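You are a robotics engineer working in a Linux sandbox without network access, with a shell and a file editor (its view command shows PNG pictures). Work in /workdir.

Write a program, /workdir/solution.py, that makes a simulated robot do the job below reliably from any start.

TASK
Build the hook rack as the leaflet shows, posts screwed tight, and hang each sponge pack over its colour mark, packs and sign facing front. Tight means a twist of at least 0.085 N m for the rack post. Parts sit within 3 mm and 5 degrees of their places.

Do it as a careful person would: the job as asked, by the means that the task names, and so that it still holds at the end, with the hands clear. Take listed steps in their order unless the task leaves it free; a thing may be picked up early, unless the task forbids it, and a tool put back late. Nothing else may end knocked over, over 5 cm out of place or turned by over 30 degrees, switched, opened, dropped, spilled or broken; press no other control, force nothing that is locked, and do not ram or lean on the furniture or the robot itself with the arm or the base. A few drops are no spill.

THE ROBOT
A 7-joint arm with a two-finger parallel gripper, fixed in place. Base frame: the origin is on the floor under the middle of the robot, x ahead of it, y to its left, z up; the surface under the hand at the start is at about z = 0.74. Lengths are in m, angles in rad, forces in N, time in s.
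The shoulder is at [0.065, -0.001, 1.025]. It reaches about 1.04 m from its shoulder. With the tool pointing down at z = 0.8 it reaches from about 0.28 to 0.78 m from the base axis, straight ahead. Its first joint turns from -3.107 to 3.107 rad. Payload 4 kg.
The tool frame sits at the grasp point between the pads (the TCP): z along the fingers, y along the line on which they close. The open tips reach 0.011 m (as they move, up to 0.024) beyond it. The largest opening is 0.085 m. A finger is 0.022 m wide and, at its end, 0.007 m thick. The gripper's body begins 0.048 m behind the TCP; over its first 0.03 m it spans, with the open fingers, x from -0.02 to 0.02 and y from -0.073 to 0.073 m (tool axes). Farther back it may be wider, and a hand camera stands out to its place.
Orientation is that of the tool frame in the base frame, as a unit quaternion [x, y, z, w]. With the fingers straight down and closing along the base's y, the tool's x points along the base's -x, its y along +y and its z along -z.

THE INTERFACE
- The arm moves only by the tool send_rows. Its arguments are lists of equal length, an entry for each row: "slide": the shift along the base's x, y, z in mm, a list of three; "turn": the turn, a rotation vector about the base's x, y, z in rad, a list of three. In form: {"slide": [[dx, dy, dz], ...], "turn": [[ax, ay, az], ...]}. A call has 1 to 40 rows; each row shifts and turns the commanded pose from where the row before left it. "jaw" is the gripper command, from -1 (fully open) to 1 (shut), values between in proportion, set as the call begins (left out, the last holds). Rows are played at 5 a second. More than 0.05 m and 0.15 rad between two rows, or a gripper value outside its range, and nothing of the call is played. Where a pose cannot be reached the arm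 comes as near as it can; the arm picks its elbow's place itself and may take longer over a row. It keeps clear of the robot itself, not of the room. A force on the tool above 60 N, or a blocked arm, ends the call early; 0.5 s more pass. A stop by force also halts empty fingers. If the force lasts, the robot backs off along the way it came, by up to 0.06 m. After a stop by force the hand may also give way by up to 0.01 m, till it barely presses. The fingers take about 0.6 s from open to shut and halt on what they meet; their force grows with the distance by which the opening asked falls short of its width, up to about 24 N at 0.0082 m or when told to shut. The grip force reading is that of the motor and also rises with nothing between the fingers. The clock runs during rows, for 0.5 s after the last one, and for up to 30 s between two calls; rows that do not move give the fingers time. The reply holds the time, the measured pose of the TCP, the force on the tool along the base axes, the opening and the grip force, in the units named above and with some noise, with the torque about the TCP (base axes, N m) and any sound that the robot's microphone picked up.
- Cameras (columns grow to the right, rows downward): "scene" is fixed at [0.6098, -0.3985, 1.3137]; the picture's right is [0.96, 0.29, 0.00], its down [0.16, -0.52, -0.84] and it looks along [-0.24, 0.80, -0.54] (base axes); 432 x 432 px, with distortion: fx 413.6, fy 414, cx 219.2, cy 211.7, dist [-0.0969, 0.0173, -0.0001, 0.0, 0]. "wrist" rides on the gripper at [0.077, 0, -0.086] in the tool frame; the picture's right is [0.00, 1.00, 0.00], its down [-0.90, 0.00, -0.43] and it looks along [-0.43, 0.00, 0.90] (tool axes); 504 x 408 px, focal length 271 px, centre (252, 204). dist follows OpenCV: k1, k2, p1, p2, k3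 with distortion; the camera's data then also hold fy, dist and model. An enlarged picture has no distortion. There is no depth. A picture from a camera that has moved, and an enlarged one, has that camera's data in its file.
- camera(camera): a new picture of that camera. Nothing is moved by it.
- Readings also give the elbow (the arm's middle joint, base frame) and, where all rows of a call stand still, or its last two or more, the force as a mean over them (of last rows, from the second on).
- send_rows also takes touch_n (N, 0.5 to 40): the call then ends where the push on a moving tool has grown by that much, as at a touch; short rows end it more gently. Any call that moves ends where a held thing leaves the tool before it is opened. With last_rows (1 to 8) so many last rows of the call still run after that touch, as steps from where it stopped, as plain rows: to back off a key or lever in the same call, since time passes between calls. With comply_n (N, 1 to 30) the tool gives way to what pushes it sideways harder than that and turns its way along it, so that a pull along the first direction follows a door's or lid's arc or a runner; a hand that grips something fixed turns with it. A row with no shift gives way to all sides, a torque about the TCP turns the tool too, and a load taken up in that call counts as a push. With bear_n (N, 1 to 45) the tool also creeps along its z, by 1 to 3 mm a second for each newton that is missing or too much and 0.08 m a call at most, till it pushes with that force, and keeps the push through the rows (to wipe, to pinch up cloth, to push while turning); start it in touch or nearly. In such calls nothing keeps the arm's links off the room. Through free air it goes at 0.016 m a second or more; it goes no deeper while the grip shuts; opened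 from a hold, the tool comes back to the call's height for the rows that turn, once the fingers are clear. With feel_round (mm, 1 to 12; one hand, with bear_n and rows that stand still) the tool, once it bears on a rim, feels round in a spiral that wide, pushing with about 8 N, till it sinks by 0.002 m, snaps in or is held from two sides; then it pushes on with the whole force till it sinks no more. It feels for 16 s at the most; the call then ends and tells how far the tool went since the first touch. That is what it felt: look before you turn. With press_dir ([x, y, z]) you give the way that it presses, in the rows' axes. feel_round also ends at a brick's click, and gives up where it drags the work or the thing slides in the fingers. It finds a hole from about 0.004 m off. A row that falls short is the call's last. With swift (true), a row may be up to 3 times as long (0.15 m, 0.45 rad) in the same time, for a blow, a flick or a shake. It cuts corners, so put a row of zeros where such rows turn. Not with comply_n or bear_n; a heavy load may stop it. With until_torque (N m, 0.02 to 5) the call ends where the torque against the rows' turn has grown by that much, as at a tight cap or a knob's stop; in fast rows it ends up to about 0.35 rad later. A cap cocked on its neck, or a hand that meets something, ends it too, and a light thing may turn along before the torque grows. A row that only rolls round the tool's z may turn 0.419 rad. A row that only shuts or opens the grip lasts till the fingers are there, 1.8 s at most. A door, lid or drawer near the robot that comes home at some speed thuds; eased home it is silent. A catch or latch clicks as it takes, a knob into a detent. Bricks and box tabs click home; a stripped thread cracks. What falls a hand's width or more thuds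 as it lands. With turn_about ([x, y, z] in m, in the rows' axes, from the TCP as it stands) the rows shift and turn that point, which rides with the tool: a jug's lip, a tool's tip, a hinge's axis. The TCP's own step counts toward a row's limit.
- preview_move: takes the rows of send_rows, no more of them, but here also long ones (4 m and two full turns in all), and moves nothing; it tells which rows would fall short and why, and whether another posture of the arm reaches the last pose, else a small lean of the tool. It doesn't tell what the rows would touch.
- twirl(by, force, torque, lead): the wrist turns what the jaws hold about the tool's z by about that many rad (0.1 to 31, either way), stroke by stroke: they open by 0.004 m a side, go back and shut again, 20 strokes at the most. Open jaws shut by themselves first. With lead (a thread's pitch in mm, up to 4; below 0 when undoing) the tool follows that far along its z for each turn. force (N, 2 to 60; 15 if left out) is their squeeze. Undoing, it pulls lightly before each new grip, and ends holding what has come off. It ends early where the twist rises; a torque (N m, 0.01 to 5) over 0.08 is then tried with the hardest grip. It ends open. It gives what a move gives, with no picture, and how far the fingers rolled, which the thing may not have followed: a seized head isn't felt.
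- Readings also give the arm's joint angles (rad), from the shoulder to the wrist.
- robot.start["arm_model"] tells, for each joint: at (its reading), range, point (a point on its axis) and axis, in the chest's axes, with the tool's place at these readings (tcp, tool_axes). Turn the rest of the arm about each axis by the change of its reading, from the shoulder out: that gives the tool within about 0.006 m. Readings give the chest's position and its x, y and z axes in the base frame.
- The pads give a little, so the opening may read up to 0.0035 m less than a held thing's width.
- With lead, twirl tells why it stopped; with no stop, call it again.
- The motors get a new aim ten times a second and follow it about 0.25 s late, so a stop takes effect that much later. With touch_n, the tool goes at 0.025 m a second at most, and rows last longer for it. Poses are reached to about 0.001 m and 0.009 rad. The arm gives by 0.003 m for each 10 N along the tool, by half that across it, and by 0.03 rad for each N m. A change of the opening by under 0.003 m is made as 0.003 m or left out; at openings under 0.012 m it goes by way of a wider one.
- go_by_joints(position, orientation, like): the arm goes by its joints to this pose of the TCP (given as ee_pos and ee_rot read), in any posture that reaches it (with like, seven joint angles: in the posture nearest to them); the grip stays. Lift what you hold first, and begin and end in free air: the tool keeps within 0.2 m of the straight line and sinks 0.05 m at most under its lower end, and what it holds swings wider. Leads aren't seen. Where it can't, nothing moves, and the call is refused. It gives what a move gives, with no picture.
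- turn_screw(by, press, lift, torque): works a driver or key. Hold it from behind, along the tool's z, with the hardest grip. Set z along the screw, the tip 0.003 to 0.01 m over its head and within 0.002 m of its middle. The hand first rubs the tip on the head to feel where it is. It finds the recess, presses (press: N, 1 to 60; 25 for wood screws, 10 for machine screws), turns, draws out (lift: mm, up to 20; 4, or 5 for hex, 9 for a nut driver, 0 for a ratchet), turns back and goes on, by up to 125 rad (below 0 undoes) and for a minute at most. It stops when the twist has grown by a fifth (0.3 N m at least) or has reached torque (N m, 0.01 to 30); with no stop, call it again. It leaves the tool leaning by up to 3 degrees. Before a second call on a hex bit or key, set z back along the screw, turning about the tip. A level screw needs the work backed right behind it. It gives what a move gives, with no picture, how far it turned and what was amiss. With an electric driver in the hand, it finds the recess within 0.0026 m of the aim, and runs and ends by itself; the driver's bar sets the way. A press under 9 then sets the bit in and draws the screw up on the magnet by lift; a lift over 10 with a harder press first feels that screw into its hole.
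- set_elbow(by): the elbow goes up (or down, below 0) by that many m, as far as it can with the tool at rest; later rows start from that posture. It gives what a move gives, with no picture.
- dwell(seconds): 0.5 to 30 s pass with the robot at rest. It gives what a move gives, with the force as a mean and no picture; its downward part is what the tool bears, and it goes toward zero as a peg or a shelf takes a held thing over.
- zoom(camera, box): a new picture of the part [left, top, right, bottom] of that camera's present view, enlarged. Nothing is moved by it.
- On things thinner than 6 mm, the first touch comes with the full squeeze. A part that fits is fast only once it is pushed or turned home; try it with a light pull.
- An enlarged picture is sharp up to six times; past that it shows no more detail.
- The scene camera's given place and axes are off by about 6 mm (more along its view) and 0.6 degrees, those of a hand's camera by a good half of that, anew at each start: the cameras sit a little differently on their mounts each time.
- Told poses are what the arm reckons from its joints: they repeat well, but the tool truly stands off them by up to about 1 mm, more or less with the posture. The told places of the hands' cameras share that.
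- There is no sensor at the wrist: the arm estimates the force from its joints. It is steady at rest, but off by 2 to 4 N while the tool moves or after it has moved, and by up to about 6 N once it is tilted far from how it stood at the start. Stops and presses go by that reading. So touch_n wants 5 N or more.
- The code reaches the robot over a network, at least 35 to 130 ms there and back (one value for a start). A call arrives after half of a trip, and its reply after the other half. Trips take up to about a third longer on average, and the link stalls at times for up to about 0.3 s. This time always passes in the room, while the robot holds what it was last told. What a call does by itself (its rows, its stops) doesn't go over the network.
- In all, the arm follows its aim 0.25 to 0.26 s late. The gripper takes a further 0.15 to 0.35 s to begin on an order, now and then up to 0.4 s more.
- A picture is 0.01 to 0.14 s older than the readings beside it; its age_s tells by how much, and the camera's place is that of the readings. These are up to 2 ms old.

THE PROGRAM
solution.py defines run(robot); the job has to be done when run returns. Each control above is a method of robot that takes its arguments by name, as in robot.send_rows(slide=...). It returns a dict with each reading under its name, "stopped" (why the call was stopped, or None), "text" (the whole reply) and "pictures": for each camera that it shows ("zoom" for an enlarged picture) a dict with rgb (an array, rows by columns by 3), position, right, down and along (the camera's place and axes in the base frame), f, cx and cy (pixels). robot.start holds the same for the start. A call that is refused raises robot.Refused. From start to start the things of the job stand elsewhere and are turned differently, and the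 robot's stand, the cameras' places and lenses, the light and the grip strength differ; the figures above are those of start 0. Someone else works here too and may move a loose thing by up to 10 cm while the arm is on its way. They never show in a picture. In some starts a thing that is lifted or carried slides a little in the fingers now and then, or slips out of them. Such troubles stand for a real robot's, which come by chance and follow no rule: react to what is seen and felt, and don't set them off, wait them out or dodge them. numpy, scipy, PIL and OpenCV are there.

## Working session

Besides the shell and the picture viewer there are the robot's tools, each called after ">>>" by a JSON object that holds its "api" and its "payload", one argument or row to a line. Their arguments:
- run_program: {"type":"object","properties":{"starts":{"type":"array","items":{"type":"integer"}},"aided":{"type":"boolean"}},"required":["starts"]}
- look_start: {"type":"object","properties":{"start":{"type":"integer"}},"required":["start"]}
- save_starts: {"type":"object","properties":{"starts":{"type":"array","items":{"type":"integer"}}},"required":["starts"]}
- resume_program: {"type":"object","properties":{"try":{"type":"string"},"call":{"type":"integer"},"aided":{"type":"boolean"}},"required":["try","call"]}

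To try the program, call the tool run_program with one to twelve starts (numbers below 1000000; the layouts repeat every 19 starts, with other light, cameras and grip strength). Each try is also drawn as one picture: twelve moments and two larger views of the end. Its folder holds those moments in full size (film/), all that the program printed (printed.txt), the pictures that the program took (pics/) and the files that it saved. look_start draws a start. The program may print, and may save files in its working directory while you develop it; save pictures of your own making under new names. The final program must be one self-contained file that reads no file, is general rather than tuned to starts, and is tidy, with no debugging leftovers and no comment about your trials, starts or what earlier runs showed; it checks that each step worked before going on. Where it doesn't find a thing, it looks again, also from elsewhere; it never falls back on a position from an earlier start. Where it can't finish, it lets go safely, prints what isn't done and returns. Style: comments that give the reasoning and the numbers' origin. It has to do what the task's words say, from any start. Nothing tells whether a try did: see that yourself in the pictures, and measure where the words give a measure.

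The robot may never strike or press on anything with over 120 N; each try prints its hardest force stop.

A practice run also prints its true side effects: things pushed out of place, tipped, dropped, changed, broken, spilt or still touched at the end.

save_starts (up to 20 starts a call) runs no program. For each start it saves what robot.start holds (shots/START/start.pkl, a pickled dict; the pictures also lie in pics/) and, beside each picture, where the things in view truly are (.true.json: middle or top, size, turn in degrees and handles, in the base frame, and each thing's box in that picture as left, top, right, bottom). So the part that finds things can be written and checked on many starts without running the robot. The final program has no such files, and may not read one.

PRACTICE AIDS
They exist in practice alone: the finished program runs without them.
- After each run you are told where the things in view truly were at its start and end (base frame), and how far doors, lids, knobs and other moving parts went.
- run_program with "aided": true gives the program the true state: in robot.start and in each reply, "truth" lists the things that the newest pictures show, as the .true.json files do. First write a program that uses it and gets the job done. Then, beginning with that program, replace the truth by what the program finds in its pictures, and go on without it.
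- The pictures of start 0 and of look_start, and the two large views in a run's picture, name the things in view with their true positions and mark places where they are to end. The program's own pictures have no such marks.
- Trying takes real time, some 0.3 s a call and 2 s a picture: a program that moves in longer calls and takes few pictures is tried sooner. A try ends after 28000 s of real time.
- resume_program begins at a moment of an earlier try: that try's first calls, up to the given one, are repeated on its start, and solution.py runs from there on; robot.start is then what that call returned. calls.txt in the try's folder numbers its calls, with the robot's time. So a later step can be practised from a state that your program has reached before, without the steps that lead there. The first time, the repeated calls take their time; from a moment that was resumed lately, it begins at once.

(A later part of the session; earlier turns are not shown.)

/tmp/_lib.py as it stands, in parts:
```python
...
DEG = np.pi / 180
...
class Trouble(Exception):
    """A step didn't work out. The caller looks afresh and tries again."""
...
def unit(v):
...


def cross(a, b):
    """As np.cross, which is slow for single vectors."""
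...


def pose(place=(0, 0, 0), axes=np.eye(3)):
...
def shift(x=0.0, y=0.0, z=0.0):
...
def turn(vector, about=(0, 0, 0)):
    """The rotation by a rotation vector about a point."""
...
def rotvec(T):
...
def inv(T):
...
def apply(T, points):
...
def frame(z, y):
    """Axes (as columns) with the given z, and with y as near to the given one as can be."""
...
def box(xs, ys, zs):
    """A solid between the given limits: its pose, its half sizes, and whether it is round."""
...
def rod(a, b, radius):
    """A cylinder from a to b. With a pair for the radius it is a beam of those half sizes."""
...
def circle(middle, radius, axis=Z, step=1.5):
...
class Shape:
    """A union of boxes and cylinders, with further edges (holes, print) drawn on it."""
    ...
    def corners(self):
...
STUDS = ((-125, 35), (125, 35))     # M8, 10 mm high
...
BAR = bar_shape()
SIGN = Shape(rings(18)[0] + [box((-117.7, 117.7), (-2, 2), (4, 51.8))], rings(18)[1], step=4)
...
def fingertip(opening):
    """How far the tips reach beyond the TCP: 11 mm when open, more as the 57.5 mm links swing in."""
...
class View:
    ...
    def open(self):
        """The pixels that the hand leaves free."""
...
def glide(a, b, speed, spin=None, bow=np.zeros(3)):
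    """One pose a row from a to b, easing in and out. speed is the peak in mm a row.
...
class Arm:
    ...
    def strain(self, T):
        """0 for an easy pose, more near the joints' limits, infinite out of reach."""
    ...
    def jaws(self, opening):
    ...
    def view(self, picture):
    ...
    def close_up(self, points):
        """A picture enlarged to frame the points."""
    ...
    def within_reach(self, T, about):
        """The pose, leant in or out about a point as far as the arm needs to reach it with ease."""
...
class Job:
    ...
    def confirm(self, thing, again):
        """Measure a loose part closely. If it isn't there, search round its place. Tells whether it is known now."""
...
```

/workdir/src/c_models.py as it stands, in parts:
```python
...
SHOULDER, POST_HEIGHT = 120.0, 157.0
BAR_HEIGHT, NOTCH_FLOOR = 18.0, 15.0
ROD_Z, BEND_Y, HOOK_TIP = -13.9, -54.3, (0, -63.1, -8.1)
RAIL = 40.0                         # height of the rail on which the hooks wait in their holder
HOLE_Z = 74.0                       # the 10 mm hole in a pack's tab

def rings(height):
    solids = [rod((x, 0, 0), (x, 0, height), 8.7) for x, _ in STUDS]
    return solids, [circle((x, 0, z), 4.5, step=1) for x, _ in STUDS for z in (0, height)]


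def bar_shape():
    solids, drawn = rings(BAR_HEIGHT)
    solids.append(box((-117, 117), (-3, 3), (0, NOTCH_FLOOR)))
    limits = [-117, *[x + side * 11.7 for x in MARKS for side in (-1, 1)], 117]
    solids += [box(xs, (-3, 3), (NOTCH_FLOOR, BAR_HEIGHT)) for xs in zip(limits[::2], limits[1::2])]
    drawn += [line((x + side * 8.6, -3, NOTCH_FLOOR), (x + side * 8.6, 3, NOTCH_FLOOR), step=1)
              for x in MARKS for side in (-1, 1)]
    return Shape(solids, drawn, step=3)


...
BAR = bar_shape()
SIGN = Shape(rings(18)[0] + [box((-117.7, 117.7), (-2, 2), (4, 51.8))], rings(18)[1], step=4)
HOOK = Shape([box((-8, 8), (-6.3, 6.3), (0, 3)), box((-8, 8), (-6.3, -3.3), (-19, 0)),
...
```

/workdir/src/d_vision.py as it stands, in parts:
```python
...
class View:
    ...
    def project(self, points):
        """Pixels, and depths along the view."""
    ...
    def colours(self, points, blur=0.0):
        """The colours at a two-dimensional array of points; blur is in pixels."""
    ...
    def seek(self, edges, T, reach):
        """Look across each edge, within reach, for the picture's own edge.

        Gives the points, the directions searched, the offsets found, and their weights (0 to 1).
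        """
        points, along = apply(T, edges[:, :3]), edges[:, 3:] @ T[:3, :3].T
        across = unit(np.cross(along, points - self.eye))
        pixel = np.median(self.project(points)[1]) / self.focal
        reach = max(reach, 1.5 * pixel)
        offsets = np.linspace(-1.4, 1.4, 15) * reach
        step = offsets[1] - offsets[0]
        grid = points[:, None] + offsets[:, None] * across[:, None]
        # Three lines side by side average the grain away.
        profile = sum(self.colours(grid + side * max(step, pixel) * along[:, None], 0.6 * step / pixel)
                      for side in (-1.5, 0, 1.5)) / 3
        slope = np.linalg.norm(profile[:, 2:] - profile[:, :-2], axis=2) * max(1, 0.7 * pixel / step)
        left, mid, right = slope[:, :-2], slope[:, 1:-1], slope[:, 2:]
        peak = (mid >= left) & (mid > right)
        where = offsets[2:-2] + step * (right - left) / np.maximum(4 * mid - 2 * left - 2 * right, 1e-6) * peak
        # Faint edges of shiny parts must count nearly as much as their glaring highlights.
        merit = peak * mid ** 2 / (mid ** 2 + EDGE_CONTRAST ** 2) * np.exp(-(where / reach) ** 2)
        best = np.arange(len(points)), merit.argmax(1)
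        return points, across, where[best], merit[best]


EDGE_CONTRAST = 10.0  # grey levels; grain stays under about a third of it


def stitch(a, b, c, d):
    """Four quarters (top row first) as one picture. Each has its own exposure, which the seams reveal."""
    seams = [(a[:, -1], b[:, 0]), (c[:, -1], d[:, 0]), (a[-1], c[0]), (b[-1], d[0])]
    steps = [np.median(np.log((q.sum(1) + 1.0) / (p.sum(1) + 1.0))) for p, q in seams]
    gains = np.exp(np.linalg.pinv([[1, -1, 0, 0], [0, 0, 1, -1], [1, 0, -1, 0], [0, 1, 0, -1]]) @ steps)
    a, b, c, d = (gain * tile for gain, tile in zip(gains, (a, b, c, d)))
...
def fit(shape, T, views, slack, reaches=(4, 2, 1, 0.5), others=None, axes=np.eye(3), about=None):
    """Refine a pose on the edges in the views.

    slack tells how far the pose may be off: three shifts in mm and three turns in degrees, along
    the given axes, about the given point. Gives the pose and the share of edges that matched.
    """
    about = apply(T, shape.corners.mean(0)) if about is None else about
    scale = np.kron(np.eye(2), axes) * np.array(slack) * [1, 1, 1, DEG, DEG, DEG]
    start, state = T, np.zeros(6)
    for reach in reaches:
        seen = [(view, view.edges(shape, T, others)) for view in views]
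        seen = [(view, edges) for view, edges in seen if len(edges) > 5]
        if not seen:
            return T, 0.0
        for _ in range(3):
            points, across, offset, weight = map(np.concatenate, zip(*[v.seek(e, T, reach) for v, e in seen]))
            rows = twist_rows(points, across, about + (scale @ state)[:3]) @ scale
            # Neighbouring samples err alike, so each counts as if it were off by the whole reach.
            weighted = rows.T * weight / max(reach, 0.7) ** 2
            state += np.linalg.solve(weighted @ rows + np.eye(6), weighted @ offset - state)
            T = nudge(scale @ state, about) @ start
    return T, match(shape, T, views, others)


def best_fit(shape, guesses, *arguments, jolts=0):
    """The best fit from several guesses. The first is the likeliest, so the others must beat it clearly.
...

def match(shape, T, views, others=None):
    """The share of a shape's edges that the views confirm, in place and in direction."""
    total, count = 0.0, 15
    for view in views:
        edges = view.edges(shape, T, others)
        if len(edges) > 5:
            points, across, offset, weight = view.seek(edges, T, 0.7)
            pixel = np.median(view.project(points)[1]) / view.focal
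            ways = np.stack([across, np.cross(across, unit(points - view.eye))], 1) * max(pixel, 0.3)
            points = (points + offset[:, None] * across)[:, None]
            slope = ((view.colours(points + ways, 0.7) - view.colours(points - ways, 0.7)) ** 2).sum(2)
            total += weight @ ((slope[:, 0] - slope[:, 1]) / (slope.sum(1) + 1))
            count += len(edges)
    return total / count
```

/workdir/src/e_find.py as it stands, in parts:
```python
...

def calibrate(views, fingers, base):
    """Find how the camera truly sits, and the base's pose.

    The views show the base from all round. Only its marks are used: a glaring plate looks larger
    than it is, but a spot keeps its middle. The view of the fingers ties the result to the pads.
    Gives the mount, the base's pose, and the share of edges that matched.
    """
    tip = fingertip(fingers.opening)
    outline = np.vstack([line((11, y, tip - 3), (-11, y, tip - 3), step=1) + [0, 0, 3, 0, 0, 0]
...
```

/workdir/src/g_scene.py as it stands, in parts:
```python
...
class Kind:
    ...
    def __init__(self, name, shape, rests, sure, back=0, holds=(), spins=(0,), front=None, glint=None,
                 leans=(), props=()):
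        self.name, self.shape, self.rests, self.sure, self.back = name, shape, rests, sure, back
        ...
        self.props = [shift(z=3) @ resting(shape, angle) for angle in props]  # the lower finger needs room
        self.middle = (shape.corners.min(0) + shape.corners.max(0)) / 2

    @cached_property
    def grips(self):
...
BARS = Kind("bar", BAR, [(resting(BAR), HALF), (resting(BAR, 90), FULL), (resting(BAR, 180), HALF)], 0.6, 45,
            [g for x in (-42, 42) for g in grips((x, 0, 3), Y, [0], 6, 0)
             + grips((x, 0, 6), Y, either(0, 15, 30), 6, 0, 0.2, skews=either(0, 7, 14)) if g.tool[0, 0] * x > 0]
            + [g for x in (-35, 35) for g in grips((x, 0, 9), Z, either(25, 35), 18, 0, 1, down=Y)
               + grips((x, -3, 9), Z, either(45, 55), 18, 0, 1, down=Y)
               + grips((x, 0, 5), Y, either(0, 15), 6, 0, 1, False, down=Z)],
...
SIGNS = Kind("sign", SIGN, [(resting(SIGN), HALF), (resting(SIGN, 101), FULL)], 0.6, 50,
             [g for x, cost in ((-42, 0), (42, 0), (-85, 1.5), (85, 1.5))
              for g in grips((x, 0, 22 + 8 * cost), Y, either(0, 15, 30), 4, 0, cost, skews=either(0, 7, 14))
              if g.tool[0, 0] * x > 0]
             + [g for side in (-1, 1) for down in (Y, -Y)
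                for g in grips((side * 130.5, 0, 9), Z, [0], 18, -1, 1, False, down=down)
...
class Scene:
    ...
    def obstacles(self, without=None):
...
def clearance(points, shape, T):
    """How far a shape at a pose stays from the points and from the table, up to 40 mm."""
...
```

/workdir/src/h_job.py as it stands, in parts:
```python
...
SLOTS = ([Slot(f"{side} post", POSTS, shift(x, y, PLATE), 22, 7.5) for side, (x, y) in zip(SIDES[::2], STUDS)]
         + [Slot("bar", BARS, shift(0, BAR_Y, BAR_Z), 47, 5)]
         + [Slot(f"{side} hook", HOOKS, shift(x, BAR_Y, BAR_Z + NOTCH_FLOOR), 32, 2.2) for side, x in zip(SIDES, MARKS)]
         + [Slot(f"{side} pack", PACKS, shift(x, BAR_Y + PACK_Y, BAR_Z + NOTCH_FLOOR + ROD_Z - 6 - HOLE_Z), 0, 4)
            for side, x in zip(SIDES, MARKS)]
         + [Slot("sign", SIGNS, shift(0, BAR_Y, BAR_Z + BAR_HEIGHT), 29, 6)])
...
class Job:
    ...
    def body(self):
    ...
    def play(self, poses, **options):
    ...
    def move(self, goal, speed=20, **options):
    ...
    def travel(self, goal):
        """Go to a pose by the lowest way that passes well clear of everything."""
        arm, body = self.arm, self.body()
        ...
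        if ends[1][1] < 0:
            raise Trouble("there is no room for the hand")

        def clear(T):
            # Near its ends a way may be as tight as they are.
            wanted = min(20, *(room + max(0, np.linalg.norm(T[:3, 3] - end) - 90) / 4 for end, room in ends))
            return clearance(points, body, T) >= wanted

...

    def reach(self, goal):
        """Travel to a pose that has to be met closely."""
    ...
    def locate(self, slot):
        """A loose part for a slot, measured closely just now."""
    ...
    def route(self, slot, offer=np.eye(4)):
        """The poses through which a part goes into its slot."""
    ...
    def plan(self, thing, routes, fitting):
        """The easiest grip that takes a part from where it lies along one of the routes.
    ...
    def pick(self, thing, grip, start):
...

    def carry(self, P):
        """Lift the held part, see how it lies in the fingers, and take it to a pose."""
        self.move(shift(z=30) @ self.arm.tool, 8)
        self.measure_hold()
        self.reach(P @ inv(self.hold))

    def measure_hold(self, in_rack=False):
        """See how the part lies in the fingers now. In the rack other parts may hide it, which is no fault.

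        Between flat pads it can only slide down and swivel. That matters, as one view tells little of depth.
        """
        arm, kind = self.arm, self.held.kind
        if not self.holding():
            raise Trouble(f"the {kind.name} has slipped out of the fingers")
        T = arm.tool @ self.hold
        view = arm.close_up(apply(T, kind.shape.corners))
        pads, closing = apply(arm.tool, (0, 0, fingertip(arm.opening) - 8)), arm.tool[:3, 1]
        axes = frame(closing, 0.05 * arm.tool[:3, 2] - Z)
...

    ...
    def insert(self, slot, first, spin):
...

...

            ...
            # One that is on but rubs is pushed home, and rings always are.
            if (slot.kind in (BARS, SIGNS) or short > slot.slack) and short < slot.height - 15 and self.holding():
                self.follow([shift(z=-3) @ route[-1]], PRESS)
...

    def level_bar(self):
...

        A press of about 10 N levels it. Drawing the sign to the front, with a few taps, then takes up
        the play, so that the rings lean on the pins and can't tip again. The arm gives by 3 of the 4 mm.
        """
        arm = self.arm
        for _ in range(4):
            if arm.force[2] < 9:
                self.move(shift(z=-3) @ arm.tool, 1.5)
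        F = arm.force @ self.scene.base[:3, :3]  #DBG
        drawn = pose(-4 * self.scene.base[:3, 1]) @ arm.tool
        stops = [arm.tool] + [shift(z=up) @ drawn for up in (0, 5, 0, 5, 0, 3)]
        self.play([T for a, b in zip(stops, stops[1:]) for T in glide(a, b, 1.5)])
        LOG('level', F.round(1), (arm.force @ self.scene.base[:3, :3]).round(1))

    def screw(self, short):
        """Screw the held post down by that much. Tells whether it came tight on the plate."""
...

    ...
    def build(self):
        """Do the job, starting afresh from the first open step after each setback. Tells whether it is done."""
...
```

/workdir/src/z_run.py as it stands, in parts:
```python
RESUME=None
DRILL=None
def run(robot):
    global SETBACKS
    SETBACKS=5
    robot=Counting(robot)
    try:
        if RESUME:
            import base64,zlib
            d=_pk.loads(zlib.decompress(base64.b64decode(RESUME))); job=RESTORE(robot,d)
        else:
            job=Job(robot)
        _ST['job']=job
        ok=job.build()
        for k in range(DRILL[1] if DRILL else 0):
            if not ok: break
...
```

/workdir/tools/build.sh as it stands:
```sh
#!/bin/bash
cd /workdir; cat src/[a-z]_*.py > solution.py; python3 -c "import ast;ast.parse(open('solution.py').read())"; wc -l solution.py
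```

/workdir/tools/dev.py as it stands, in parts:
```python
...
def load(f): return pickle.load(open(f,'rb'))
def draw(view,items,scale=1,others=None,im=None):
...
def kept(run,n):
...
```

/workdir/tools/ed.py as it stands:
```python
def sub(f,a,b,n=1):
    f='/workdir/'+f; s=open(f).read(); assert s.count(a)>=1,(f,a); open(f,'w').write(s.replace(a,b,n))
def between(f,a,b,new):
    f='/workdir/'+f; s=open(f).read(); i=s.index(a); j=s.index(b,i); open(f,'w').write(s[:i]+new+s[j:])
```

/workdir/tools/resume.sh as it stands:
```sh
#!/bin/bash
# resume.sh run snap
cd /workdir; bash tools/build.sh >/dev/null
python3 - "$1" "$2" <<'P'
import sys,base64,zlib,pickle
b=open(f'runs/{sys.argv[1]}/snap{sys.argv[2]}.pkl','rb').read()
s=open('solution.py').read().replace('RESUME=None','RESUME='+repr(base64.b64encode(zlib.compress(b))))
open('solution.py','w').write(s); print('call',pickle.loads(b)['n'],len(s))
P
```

View /workdir/view/a.png

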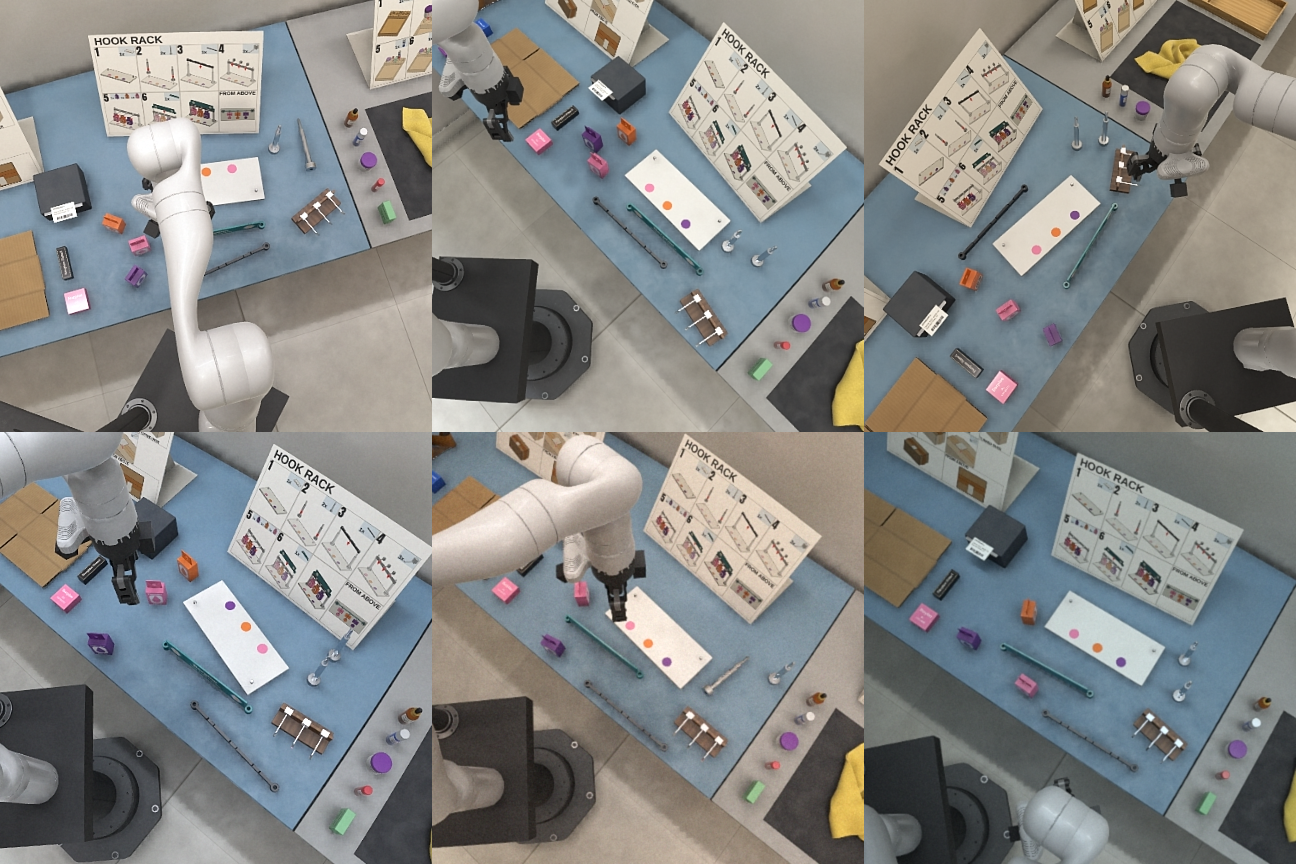

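```bash
cd /workdir && python3 - <<'E'
exec(open('/workdir/tools/ed.py').read())
f='src/h_job.py'
between(f,'''    def carry(self, P):''','''    def measure_hold(''','''    def carry(self, P):
        """Lift the held part and take it to a pose.

        It may slide by 25 mm on the way and would then strike things sideways, so it comes in from
        above, after another look at how it lies in the fingers.
        """
        arm = self.arm
        self.move(shift(z=30) @ arm.tool, 8)
        self.measure_hold()
        above = shift(z=45 if self.held.kind.long else 20) @ P @ inv(self.hold)
        above = above if arm.strain(above) < 1.5 else arm.within_reach(above, above[:3, 3])
        if arm.strain(above) < 3 and clearance(self.scene.obstacles(self.held), self.body(), above) > 8:
            self.travel(above)
            self.measure_hold()
        self.reach(P @ inv(self.hold))

''')
sub(f,'''            wanted = min(20, *(room''','''            wanted = min(ample, *(room''')
sub(f,'''            raise Trouble("there is no room for the hand")
''','''            raise Trouble("there is no room for the hand")
        ample = 35 if self.held and self.held.kind.long else 20  # a long part's end may swing down
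''')
sub('src/g_scene.py','''        self.middle = (shape.corners.min(0) + shape.corners.max(0)) / 2
''','''        self.middle = (shape.corners.min(0) + shape.corners.max(0)) / 2
        self.long = np.ptp(shape.corners[:, 0]) > 200  # bar and sign, which span both posts
''')
sub(f,'(slot.kind in (BARS, SIGNS) or short','(slot.kind.long or short')
between(f,'''        A press of about 10 N levels it.''','''    def screw(''','''        A press of about 10 N levels it. Drawing the sign to the front, with a few taps, then takes up
        the play, so that the rings lean on the pins and can't tip again. A step of 3 mm adds 4 N.
        """
        arm = self.arm
        for against, force in ((Z, 9), (self.scene.base[:3, 1], 3.5)):
            for step in range(4):
                if step == 0 or arm.force @ against < force:
                    self.move(pose(-3 * against) @ arm.tool, 1.5)
        F = arm.force @ self.scene.base[:3, :3]  #DBG
        stops = [shift(z=up) @ arm.tool for up in (0, 5, 0, 5, 0, 4)]
        self.play([T for a, b in zip(stops, stops[1:]) for T in glide(a, b, 1.5)])
        LOG('level', F.round(1), (arm.force @ self.scene.base[:3, :3]).round(1), arm.opening)

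''')
s=open('/workdir/src/z_run.py').read()
s=s.replace("        ok=job.build()\n        for k","        if EXPERIMENT: return EXPERIMENT(job)\n        ok=job.build()\n        for k",1)
s=s.replace("DRILL=None","""DRILL=None
def EXPERIMENT(job):
    arm=job.arm; out=[]
    for slot in (SLOTS[2],SLOTS[-1]):
        thing=job.locate(slot); grip,start,_=job.plan(thing,[job.route(slot)],True)
        job.pick(thing,grip,start); T0=arm.tool; P=arm.tool@job.hold; job.held=None
        for slide,sw in ((0,0),(4,3),(8,-4),(11,8),(3,-9))+((16,-2),(22,4))*(slot.kind is SIGNS):
            arm.jaws(grip.gap); arm.move(shift(z=slide)@T0@turn(Y*sw*DEG,Z*(fingertip(4)-8)),4); arm.jaws(0)
            c=apply(P,slot.kind.shape.corners); near=c[apply(inv(arm.tool),c)[:,0]>50]
            arm.close_up(c); arm.close_up(near); out.append((slot.kind.name,_ST['n'],P,inv(T0)@P,slide,sw))
        arm.jaws(grip.gap); arm.move(shift(z=70)@T0)
    _pk.dump(out,open('exp.pkl','wb'))""")
open('/workdir/src/z_run.py','w').write(s)
E
ls runs/025_start3 | grep snap | head -3; bash tools/resume.sh 025_start3 0
```

```text
snap0.pkl
snap1.pkl
snap2.pkl
call 61 372205
```

>>> {"api": "resume_program", "payload": {
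  "try": "025_start3",
  "call": 61,
  "aided": true
}}

```text
start 3: the program ran to its end; ended at 180 s after 97 calls; force stops 0; side effects: none; picture: runs/026_start3/film.png
truly, at the start (base frame, m): hook rack base middle [0.455, 0.364, 0.751], turned -48.0 degrees; notched bar middle [0.318, 0.21, 0.749], turned -36.0 degrees; saddle hook middle [0.46, 0.072, 0.771], turned -53.0 degrees; saddle hook middle [0.487, 0.037, 0.771], turned -53.0 degrees; saddle hook middle [0.523, -0.012, 0.761], turned 7.0 degrees; pink sponge pack middle [0.2, 0.439, 0.785], turned -20.0 degrees; orange sponge pack middle [0.239, 0.5, 0.785], turned -76.0 degrees; purple sponge pack middle [0.171, 0.368, 0.785], turned 155.0 degrees; hook rack sign middle [0.372, 0.295, 0.766], turned -41.0 degrees; rack post middle [0.584, 0.18, 0.818], turned 130.0 degrees; rack post middle [0.674, 0.171, 0.818], turned 110.0 degrees; hook holder middle [0.504, 0.05, 0.76], turned -53.0 degrees; wrapped soap middle [0.626, -0.074, 0.765], turned -45.0 degrees; lip balm middle [0.679, -0.021, 0.773], turned -45.0 degrees; face cream jar middle [0.73, 0.03, 0.762], turned -45.0 degrees; roll-on perfume middle [0.778, 0.078, 0.78], turned -45.0 degrees
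truly, at the end (base frame, m): hook rack base middle [0.455, 0.364, 0.751], turned -48.0 degrees; notched bar middle [0.318, 0.211, 0.749], turned -36.0 degrees; saddle hook middle [0.46, 0.072, 0.771], turned -53.0 degrees; pink sponge pack middle [0.2, 0.439, 0.785], turned -20.0 degrees; orange sponge pack middle [0.239, 0.5, 0.785], turned -76.0 degrees; purple sponge pack middle [0.171, 0.368, 0.785], turned 155.0 degrees; hook rack sign middle [0.372, 0.295, 0.766], turned -41.0 degrees; rack post middle [0.674, 0.171, 0.818], turned 110.0 degrees; hook holder middle [0.504, 0.05, 0.76], turned -53.0 degrees; hook rack leaflet middle [0.652, 0.481, 0.873], turned -55.0 degrees; lip balm middle [0.679, -0.021, 0.773], turned -45.0 degrees; face cream jar middle [0.73, 0.03, 0.762], turned -45.0 degrees; wrapped soap middle [0.626, -0.074, 0.765], turned -45.0 degrees; roll-on perfume middle [0.778, 0.078, 0.78], turned -45.0 degrees; address label middle [0.214, 0.653, 0.815], turned -45.0 degrees
truly, parts that move: brown carton back top flap turns from 90 (shut) to 0 (open) degrees: 0 at the start, 0 to 0 on the way, 0 at the end; brown carton back bottom flap turns from 90 (shut) to 0 (open) degrees: 0 at the start, 0 to 0 on the way, 0 at the end; brown carton right bottom flap turns from 90 (shut) to 0 (open) degrees: -0 at the start, -0 to -0 on the way, -0 at the end
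```

```bash
cd /workdir && bash tools/resume.sh 025_start8 0; bash tools/resume.sh 025_start9 0;  bash tools/resume.sh 025_start4 0
```

```text
call 66 344181
call 58 382365
call 60 369893
```

>>> {"api": "resume_program", "payload": {
  "try": "025_start4",
  "call": 60,
  "aided": true
}}

```text
start 4: the program ran to its end; ended at 191 s after 103 calls; force stops 0; side effects: none; picture: runs/027_start4/film.png
truly, at the start (base frame, m): hook rack base middle [0.438, 0.414, 0.751], turned -62.0 degrees; notched bar middle [0.326, 0.189, 0.749], turned 144.0 degrees; saddle hook middle [0.495, 0.164, 0.771], turned -27.0 degrees; saddle hook middle [0.535, 0.144, 0.771], turned -27.0 degrees; saddle hook middle [0.575, 0.123, 0.771], turned -27.0 degrees; pink sponge pack middle [0.205, 0.46, 0.785], turned -62.0 degrees; orange sponge pack middle [0.319, 0.592, 0.785], turned -52.0 degrees; purple sponge pack middle [0.147, 0.418, 0.785], turned -38.0 degrees; hook rack sign middle [0.359, 0.295, 0.766], turned -47.0 degrees; rack post middle [0.652, 0.315, 0.818], turned 141.0 degrees; rack post middle [0.601, 0.236, 0.818], turned 148.0 degrees; hook holder middle [0.545, 0.163, 0.76], turned -27.0 degrees; lip balm middle [0.643, 0.014, 0.773], turned -45.0 degrees; wrapped soap middle [0.59, -0.039, 0.765], turned -45.0 degrees; face cream jar middle [0.694, 0.065, 0.762], turned -45.0 degrees; roll-on perfume middle [0.742, 0.113, 0.78], turned -45.0 degrees
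truly, at the end (base frame, m): hook rack base middle [0.438, 0.414, 0.751], turned -62.0 degrees; notched bar middle [0.325, 0.189, 0.749], turned 144.0 degrees; saddle hook middle [0.495, 0.164, 0.771], turned -27.0 degrees; pink sponge pack middle [0.205, 0.46, 0.785], turned -62.0 degrees; orange sponge pack middle [0.319, 0.592, 0.785], turned -52.0 degrees; purple sponge pack middle [0.147, 0.418, 0.785], turned -38.0 degrees; hook rack sign middle [0.36, 0.296, 0.766], turned -46.0 degrees; rack post middle [0.652, 0.315, 0.818], turned 141.0 degrees; rack post middle [0.601, 0.236, 0.818], turned 148.0 degrees; hook holder middle [0.545, 0.163, 0.76], turned -27.0 degrees; address label middle [0.179, 0.688, 0.815], turned -45.0 degrees; hook rack leaflet middle [0.596, 0.631, 0.873], turned -52.0 degrees; face powder box middle [0.004, 0.555, 0.752], turned -45.0 degrees; mascara box middle [0.071, 0.636, 0.751], turned -45.0 degrees; label feeder middle [0.223, 0.733, 0.777], turned -45.0 degrees; lip balm middle [0.643, 0.014, 0.773], turned -45.0 degrees
truly, parts that move: brown carton back top flap turns from 90 (shut) to 0 (open) degrees: 0 at the start, 0 to 0 on the way, 0 at the end; brown carton back bottom flap turns from 90 (shut) to 0 (open) degrees: 0 at the start, 0 to 0 on the way, 0 at the end; brown carton right bottom flap turns from 90 (shut) to 0 (open) degrees: -0 at the start, -0 to -0 on the way, -0 at the end
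```

```bash
cd /workdir && python3 - <<'E'
exec(open('/workdir/tools/dev.py').read())
E=load('runs/026_start3/exp.pkl'); ims=[]
for i in (0,3,5,8,9,11):
    k,n,P,H,sl,sw=E[i]; v=kept('026_start3',n)
    ims.append(draw(v,[(SIGN if k=='sign' else BAR,P)],2)[:,370:640])
cv2.imwrite('view/a.png',np.hstack(ims))
E
```

```text
(no output)
```

View /workdir/view/a.png

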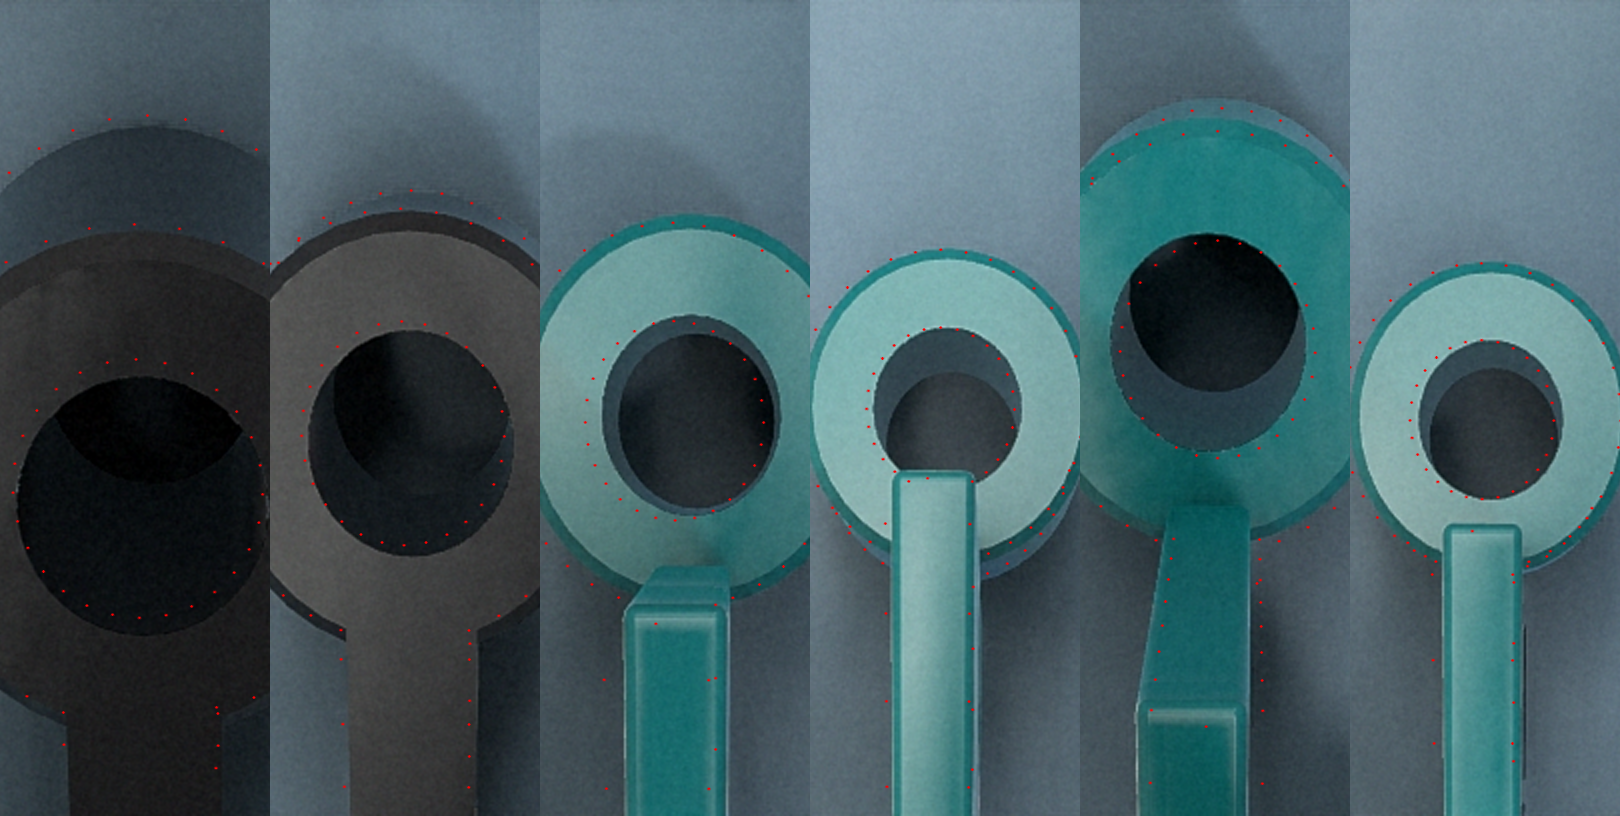

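```bash
cd /workdir && python3 - <<'E'
exec(open('/workdir/tools/ed.py').read())
f='src/d_vision.py'
sub(f,"    return T, match(shape, T, views, others)\n","    return T, match(shape, T, views, others, min(0.7, 2 * reaches[-1]))\n")
sub(f,"def match(shape, T, views, others=None):","def match(shape, T, views, others=None, reach=0.7):")
sub(f,"view.seek(edges, T, 0.7)","view.seek(edges, T, reach)")
E
cat > /tmp/hs.py <<'E'
exec(open('/workdir/tools/dev.py').read())
RH=float(sys.argv[1]) if len(sys.argv)>1 else 4.5
RO=float(sys.argv[2]) if len(sys.argv)>2 else 8.7
BORES=Shape([box((-1,1),(-1,1),(8,10))],[circle((x,0,z),r,step=s) for x,_ in STUDS for z,r,s in ((0,RH,0.7),(18,RH,0.7),(17.3,RO,1.5))])
def test(run,n,P,H,name):
    v=kept(run,n); T=v.tool@H; t=time.time()
    pads,closing=apply(v.tool,(0,0,fingertip(v.opening)-8)),v.tool[:3,1]
    axes=frame(closing,0.05*v.tool[:3,2]-Z)
    G=[pose(slide*axes[:,1])@turn(closing*sw*DEG,pads)@T for slide in (0,8,16,24) for sw in (0,-4,4,-8,8,-12,12)]
    fits=sorted([fit(BORES,g,[v],(3,20,2,2,1,12),(3,1.5,0.7,0.3,0.12),None,axes,pads) for g in G],key=lambda f:-f[1])
    def d(F):
        D=inv(P)@F; near=125*np.sign((P[:3,0]@v.tool[:3,0]))
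        return '[x%.1f y%.1f zn%.1f zf%.1f]'%(*(apply(D,(near,0,18))-(near,0,18)),apply(D,(-near,0,18))[2]-18)
    print(run[:3],name,*[f'{s:.2f}{d(F)}' for F,s in (fits[0],fits[1],fits[5])],round(time.time()-t,1))
for run in ('026_start3','027_start4'):
    for k,n,P,H,sl,sw in load(f'/workdir/runs/{run}/exp.pkl'): test(run,n,P,H,f'{k} {sl} {sw}')
E
python3 /tmp/hs.py
```

```text
026 bar 0 0 0.41[x-0.1 y0.2 zn2.3 zf-5.4] 0.40[x-0.1 y0.2 zn2.3 zf-3.7] 0.32[x-0.1 y0.2 zn2.3 zf-26.3] 0.3
026 bar 4 3 0.45[x-0.1 y0.8 zn2.8 zf-11.5] 0.45[x-0.1 y0.8 zn2.8 zf-11.5] 0.44[x-0.1 y0.7 zn2.7 zf-12.8] 0.3
026 bar 8 -4 0.38[x-0.1 y1.1 zn2.1 zf7.1] 0.38[x-0.1 y1.1 zn2.0 zf7.0] 0.28[x-0.4 y1.2 zn2.8 zf-29.3] 0.3
026 bar 11 8 0.54[x-0.1 y0.4 zn3.0 zf26.5] 0.53[x-0.1 y0.4 zn3.0 zf26.3] 0.52[x-0.1 y0.5 zn3.1 zf27.8] 0.3
026 bar 3 -9 0.40[x-0.4 y-0.0 zn1.6 zf4.9] 0.29[x1.7 y-0.2 zn-2.1 zf24.3] 0.11[x-1.0 y-0.1 zn-13.0 zf6.6] 0.3
026 sign 0 0 0.55[x0.5 y-0.7 zn-5.2 zf-0.1] 0.55[x0.4 y-0.6 zn-4.3 zf-1.6] 0.55[x0.4 y-0.6 zn-4.2 zf-0.0] 0.3
026 sign 4 3 0.60[x-0.0 y-0.8 zn2.1 zf-8.9] 0.59[x0.5 y-0.6 zn-6.5 zf-10.1] 0.58[x0.5 y-0.6 zn-6.6 zf-9.5] 0.3
026 sign 8 -4 0.74[x0.0 y-0.8 zn1.9 zf2.4] 0.74[x0.0 y-0.8 zn1.8 zf2.4] 0.73[x0.0 y-0.8 zn1.9 zf2.0] 0.3
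026 sign 11 8 0.56[x-0.5 y-0.5 zn2.9 zf-35.6] 0.55[x-0.5 y-0.5 zn2.5 zf-37.0] 0.48[x1.1 y-0.3 zn-7.4 zf-8.6] 0.3
026 sign 3 -9 0.60[x0.5 y0.4 zn1.6 zf2.7] 0.53[x0.5 y0.4 zn1.1 zf26.3] 0.51[x0.6 y0.4 zn1.4 zf29.7] 0.3
026 sign 16 -2 0.77[x0.1 y-0.4 zn2.5 zf3.0] 0.76[x0.1 y-0.4 zn2.4 zf2.6] 0.60[x-0.2 y-0.3 zn-2.6 zf-5.1] 0.3
026 sign 22 4 0.61[x-0.2 y-0.6 zn2.4 zf-7.9] 0.61[x0.5 y-0.5 zn-7.9 zf-12.2] 0.60[x0.5 y-0.5 zn-7.8 zf-11.5] 0.3
027 bar 0 0 0.48[x-0.5 y0.2 zn3.2 zf2.8] 0.48[x-0.5 y0.2 zn3.2 zf2.4] 0.32[x-0.5 y0.2 zn3.5 zf-39.3] 0.3
027 bar 4 3 0.55[x-0.5 y-0.9 zn3.6 zf1.9] 0.55[x-0.5 y-0.9 zn3.6 zf2.0] 0.55[x-0.5 y-0.9 zn3.7 zf2.5] 0.3
027 bar 8 -4 0.48[x-0.6 y1.2 zn3.3 zf4.3] 0.48[x-0.6 y1.2 zn3.3 zf3.9] 0.48[x-0.6 y1.1 zn3.2 zf3.7] 0.3
027 bar 11 8 0.70[x-0.2 y0.5 zn3.9 zf2.0] 0.69[x-0.2 y0.5 zn3.9 zf1.9] 0.69[x-0.2 y0.5 zn3.8 zf1.2] 0.3
027 bar 3 -9 0.35[x1.1 y-0.2 zn-1.0 zf-4.0] 0.35[x1.2 y-0.2 zn-1.0 zf-4.2] 0.15[x2.1 y-0.8 zn-22.5 zf67.3] 0.3
027 sign 0 0 0.56[x0.2 y0.5 zn2.5 zf-13.2] 0.52[x-0.5 y0.3 zn-4.0 zf-7.0] 0.51[x-0.5 y0.3 zn-4.0 zf-5.9] 0.3
027 sign 4 3 0.49[x-0.7 y0.2 zn-3.9 zf-4.8] 0.49[x-0.7 y0.2 zn-4.0 zf-5.2] 0.47[x-0.3 y0.4 zn-1.5 zf-42.4] 0.3
027 sign 8 -4 0.70[x-0.1 y0.5 zn1.7 zf1.6] 0.66[x-0.2 y0.5 zn1.1 zf1.5] 0.58[x-0.0 y0.4 zn-0.4 zf-2.7] 0.3
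027 sign 11 8 0.47[x0.7 y-0.1 zn3.2 zf-46.3] 0.47[x0.8 y-0.1 zn3.6 zf-45.1] 0.44[x-0.6 y-0.2 zn-2.6 zf-54.9] 0.3
027 sign 3 -9 0.68[x-0.4 y0.3 zn2.4 zf3.3] 0.67[x-0.4 y0.3 zn2.5 zf3.1] 0.67[x-0.4 y0.3 zn2.5 zf3.3] 0.3
027 sign 16 -2 0.66[x0.1 y0.4 zn2.7 zf3.1] 0.61[x0.0 y0.4 zn1.4 zf0.9] 0.58[x0.2 y0.5 zn3.2 zf-7.7] 0.3
027 sign 22 4 0.53[x0.5 y0.3 zn3.9 zf-31.6] 0.50[x-1.0 y0.1 zn-4.7 zf-5.8] 0.47[x-0.1 y0.3 zn0.9 zf-31.9] 0.3
```

```bash
cd /workdir && python3 - <<'E'
exec(open('/workdir/tools/ed.py').read())
sub('src/c_models.py','''SIGN = Shape(rings''','''# From close above, a ring's top shows its bore and both edges of its chamfer. The box only makes it a shape.
RIMS = Shape([box((-1, 1), (-1, 1), (8, 10))],
             [circle((x, 0, z), radius, step=step) for x, _ in STUDS
              for z, radius, step in ((RING_HEIGHT, BORE, 0.6), (RING_HEIGHT, 8.0, 1.5), (RING_HEIGHT - 0.8, 8.8, 1.5))])
SIGN = Shape(rings''')
sub('src/c_models.py','''BAR_HEIGHT, NOTCH_FLOOR = 18.0, 15.0
''','''BAR_HEIGHT, NOTCH_FLOOR = 18.0, 15.0
RING_HEIGHT, BORE = 18.0, 4.6       # the rings at the ends of bar and sign, and their inner radius
''')
between('src/c_models.py','def rings(height)','def bar_shape','''def rings():
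    solids = [rod((x, 0, 0), (x, 0, RING_HEIGHT), 8.7) for x, _ in STUDS]
    return solids, [circle((x, 0, z), BORE, step=1) for x, _ in STUDS for z in (0, RING_HEIGHT)]


''')
sub('src/c_models.py','rings(BAR_HEIGHT)','rings()')
sub('src/c_models.py','rings(18)','rings()',2)
sub('src/e_find.py','''def calibrate(''','''def sight_through_ring(T, view):
    """The pose of a bar or sign, tipped about the ring under the camera so that the bore's far rim fits too.

    Seen edge on, little else tells whether the other end hangs down.
    """
    x = np.copysign(STUDS[1][0], apply(inv(T), view.eye)[0])
    rim, top = circle((x, 0, 0), BORE, step=0.5), np.array([x, 0, RING_HEIGHT])

    def evidence(P):
        eye = apply(inv(P), view.eye)
        through = rim[:, :3] + (eye - rim[:, :3]) * RING_HEIGHT / eye[2]
        edges = rim[np.linalg.norm(through - top, axis=1) < BORE - 0.3]
        return view.confirms(edges, P, 0.15) if len(edges) else 0.0

    best = max((T @ turn(np.array([roll, tip, 0]) * DEG, top) for roll in (0, -0.6, 0.6, -1.2, 1.2)
                for tip in np.arange(-18, 18, 0.4)), key=evidence)
    LOG('sight', round(evidence(best), 1), rotvec(inv(T) @ best) / DEG)
    return best if evidence(best) > 7 else T  # of 58 samples; stray edges give up to 5


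def calibrate(''')
between('src/d_vision.py','''            points, across, offset, weight = view.seek(edges, T, reach)
            pixel''','''            count += len(edges)''','''            total += view.confirms(edges, T, reach)
''')
sub('src/d_vision.py','''        return points, across, where[best], merit[best]
''','''        return points, across, where[best], merit[best]

    def confirms(self, edges, T, reach):
        """How many of the edge samples the picture confirms, in place and in direction."""
        points, across, offset, weight = self.seek(edges, T, reach)
        pixel = np.median(self.project(points)[1]) / self.focal
        ways = np.stack([across, np.cross(across, unit(points - self.eye))], 1) * max(pixel, reach * 0.43)
        points = (points + offset[:, None] * across)[:, None]
        slope = ((self.colours(points + ways, 0.7) - self.colours(points - ways, 0.7)) ** 2).sum(2)
        return weight @ ((slope[:, 0] - slope[:, 1]) / (slope.sum(1) + 1))
''')
sub('src/d_vision.py','''"""The share of a shape's edges that the views confirm, in place and in direction."""''','''"""The share of a shape's edges that the views confirm."""''')
E
cat > /tmp/hs.py <<'E'
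exec(open('/workdir/tools/dev.py').read())
L=[]
def LOG(*a): L[:]=a
def test(run,n,P,H,name):
    v=kept(run,n); T=v.tool@H; t=time.time()
    pads,closing=apply(v.tool,(0,0,fingertip(v.opening)-8)),v.tool[:3,1]
    axes=frame(closing,0.05*v.tool[:3,2]-Z)
    G=[pose(slide*axes[:,1])@turn(closing*sw*DEG,pads)@T for slide in (0,6,12,18,24) for sw in (0,-5,5,-10,10)]
    F,s=best_fit(RIMS,G,[v],(3,20,1,2,0.1,0.1),(3,1.5,0.7,0.3,0.12),None,axes,pads)
    near=125*np.sign((P[:3,0]@v.tool[:3,0]))
    def d(F):
        D=inv(P)@F
        return '[x%.1f y%.1f zn%.1f zf%.1f yf%.1f]'%(*(apply(D,(near,0,18))-(near,0,18)),apply(D,(-near,0,18))[2]-18,apply(D,(-near,0,18))[1])
    print(run[:3],name,round(s,2),d(sight_through_ring(F,v)),L[1],L[2][:2].round(1),round(time.time()-t,1))
for run in ('026_start3','027_start4'):
    for k,n,P,H,sl,sw in load(f'/workdir/runs/{run}/exp.pkl'): test(run,n,P,H,f'{k} {sl} {sw}')
E
python3 /tmp/hs.py
```

```text
026 bar 0 0 0.49 [x0.2 y0.2 zn1.4 zf3.4 yf0.4] 12.7 [ 0.  -0.4] 0.4
026 bar 4 3 0.54 [x0.2 y0.7 zn1.8 zf65.4 yf2.1] 10.6 [ -1.2 -18. ] 0.4
026 bar 8 -4 0.43 [x0.3 y1.1 zn0.9 zf86.4 yf1.0] 11.2 [ -0.6 -16. ] 0.4
026 bar 11 8 0.62 [x0.1 y0.4 zn2.5 zf3.1 yf0.1] 13.8 [0.6 2. ] 0.5
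026 bar 3 -9 0.59 [x-0.3 y-0.1 zn1.4 zf-4.0 yf-0.3] 3.2 [ 0.  -2.4] 0.4
026 sign 0 0 0.69 [x0.3 y-0.8 zn1.1 zf0.4 yf-0.5] 32.4 [ 0.6 -0. ] 0.4
026 sign 4 3 0.63 [x-0.0 y-0.8 zn1.8 zf2.7 yf-0.3] 25.6 [-0.   3.2] 0.5
026 sign 8 -4 0.63 [x0.1 y-0.8 zn1.3 zf2.1 yf-0.5] 27.9 [ 0.  -3.6] 0.5
026 sign 11 8 0.59 [x-0.4 y-0.4 zn1.6 zf-1.3 yf-0.6] 21.0 [-0.6  7.6] 0.5
026 sign 3 -9 0.59 [x0.4 y0.4 zn1.1 zf-0.1 yf-0.7] 20.5 [0.6 0.8] 0.5
026 sign 16 -2 0.66 [x0.1 y-0.4 zn1.9 zf2.4 yf-0.2] 39.6 [ 0.6 -2. ] 0.4
026 sign 22 4 0.64 [x-0.3 y-0.5 zn2.2 zf2.5 yf-0.2] 24.9 [-0.   4.4] 0.4
027 bar 0 0 0.44 [x-0.3 y0.1 zn2.6 zf-0.3 yf0.2] 19.9 [-0.6  0.4] 0.5
027 bar 4 3 0.51 [x-0.3 y-1.0 zn3.4 zf-0.9 yf-1.3] 19.5 [ 0.  -2.4] 0.5
027 bar 8 -4 0.46 [x-0.4 y1.1 zn2.7 zf1.1 yf0.6] 17.1 [-1.2 -0.8] 0.4
027 bar 11 8 0.59 [x-0.3 y0.5 zn3.2 zf3.7 yf-0.2] 22.1 [0.  1.6] 0.5
027 bar 3 -9 0.49 [x-0.7 y0.0 zn2.5 zf3.0 yf1.6] 11.6 [-0.6 -1.2] 0.4
027 sign 0 0 0.55 [x-0.0 y0.5 zn1.6 zf4.8 yf0.3] 22.6 [ 0.  -0.8] 0.5
027 sign 4 3 0.54 [x0.5 y0.5 zn2.4 zf0.2 yf0.8] 21.7 [ 0.  -2.8] 0.4
027 sign 8 -4 0.62 [x-0.2 y0.6 zn3.1 zf7.3 yf0.6] 23.4 [0.  2.8] 0.5
027 sign 11 8 0.53 [x0.6 y-0.1 zn2.7 zf0.8 yf-0.5] 16.7 [ 0.  -2.4] 0.4
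027 sign 3 -9 0.56 [x-0.4 y0.3 zn2.0 zf1.2 yf0.5] 22.4 [ 0.  -0.8] 0.4
027 sign 16 -2 0.59 [x0.0 y0.5 zn2.9 zf5.8 yf0.9] 22.4 [0.  1.2] 0.5
027 sign 22 4 0.53 [x0.2 y0.3 zn3.6 zf4.9 yf0.7] 20.9 [-0.6  0.4] 0.5
```

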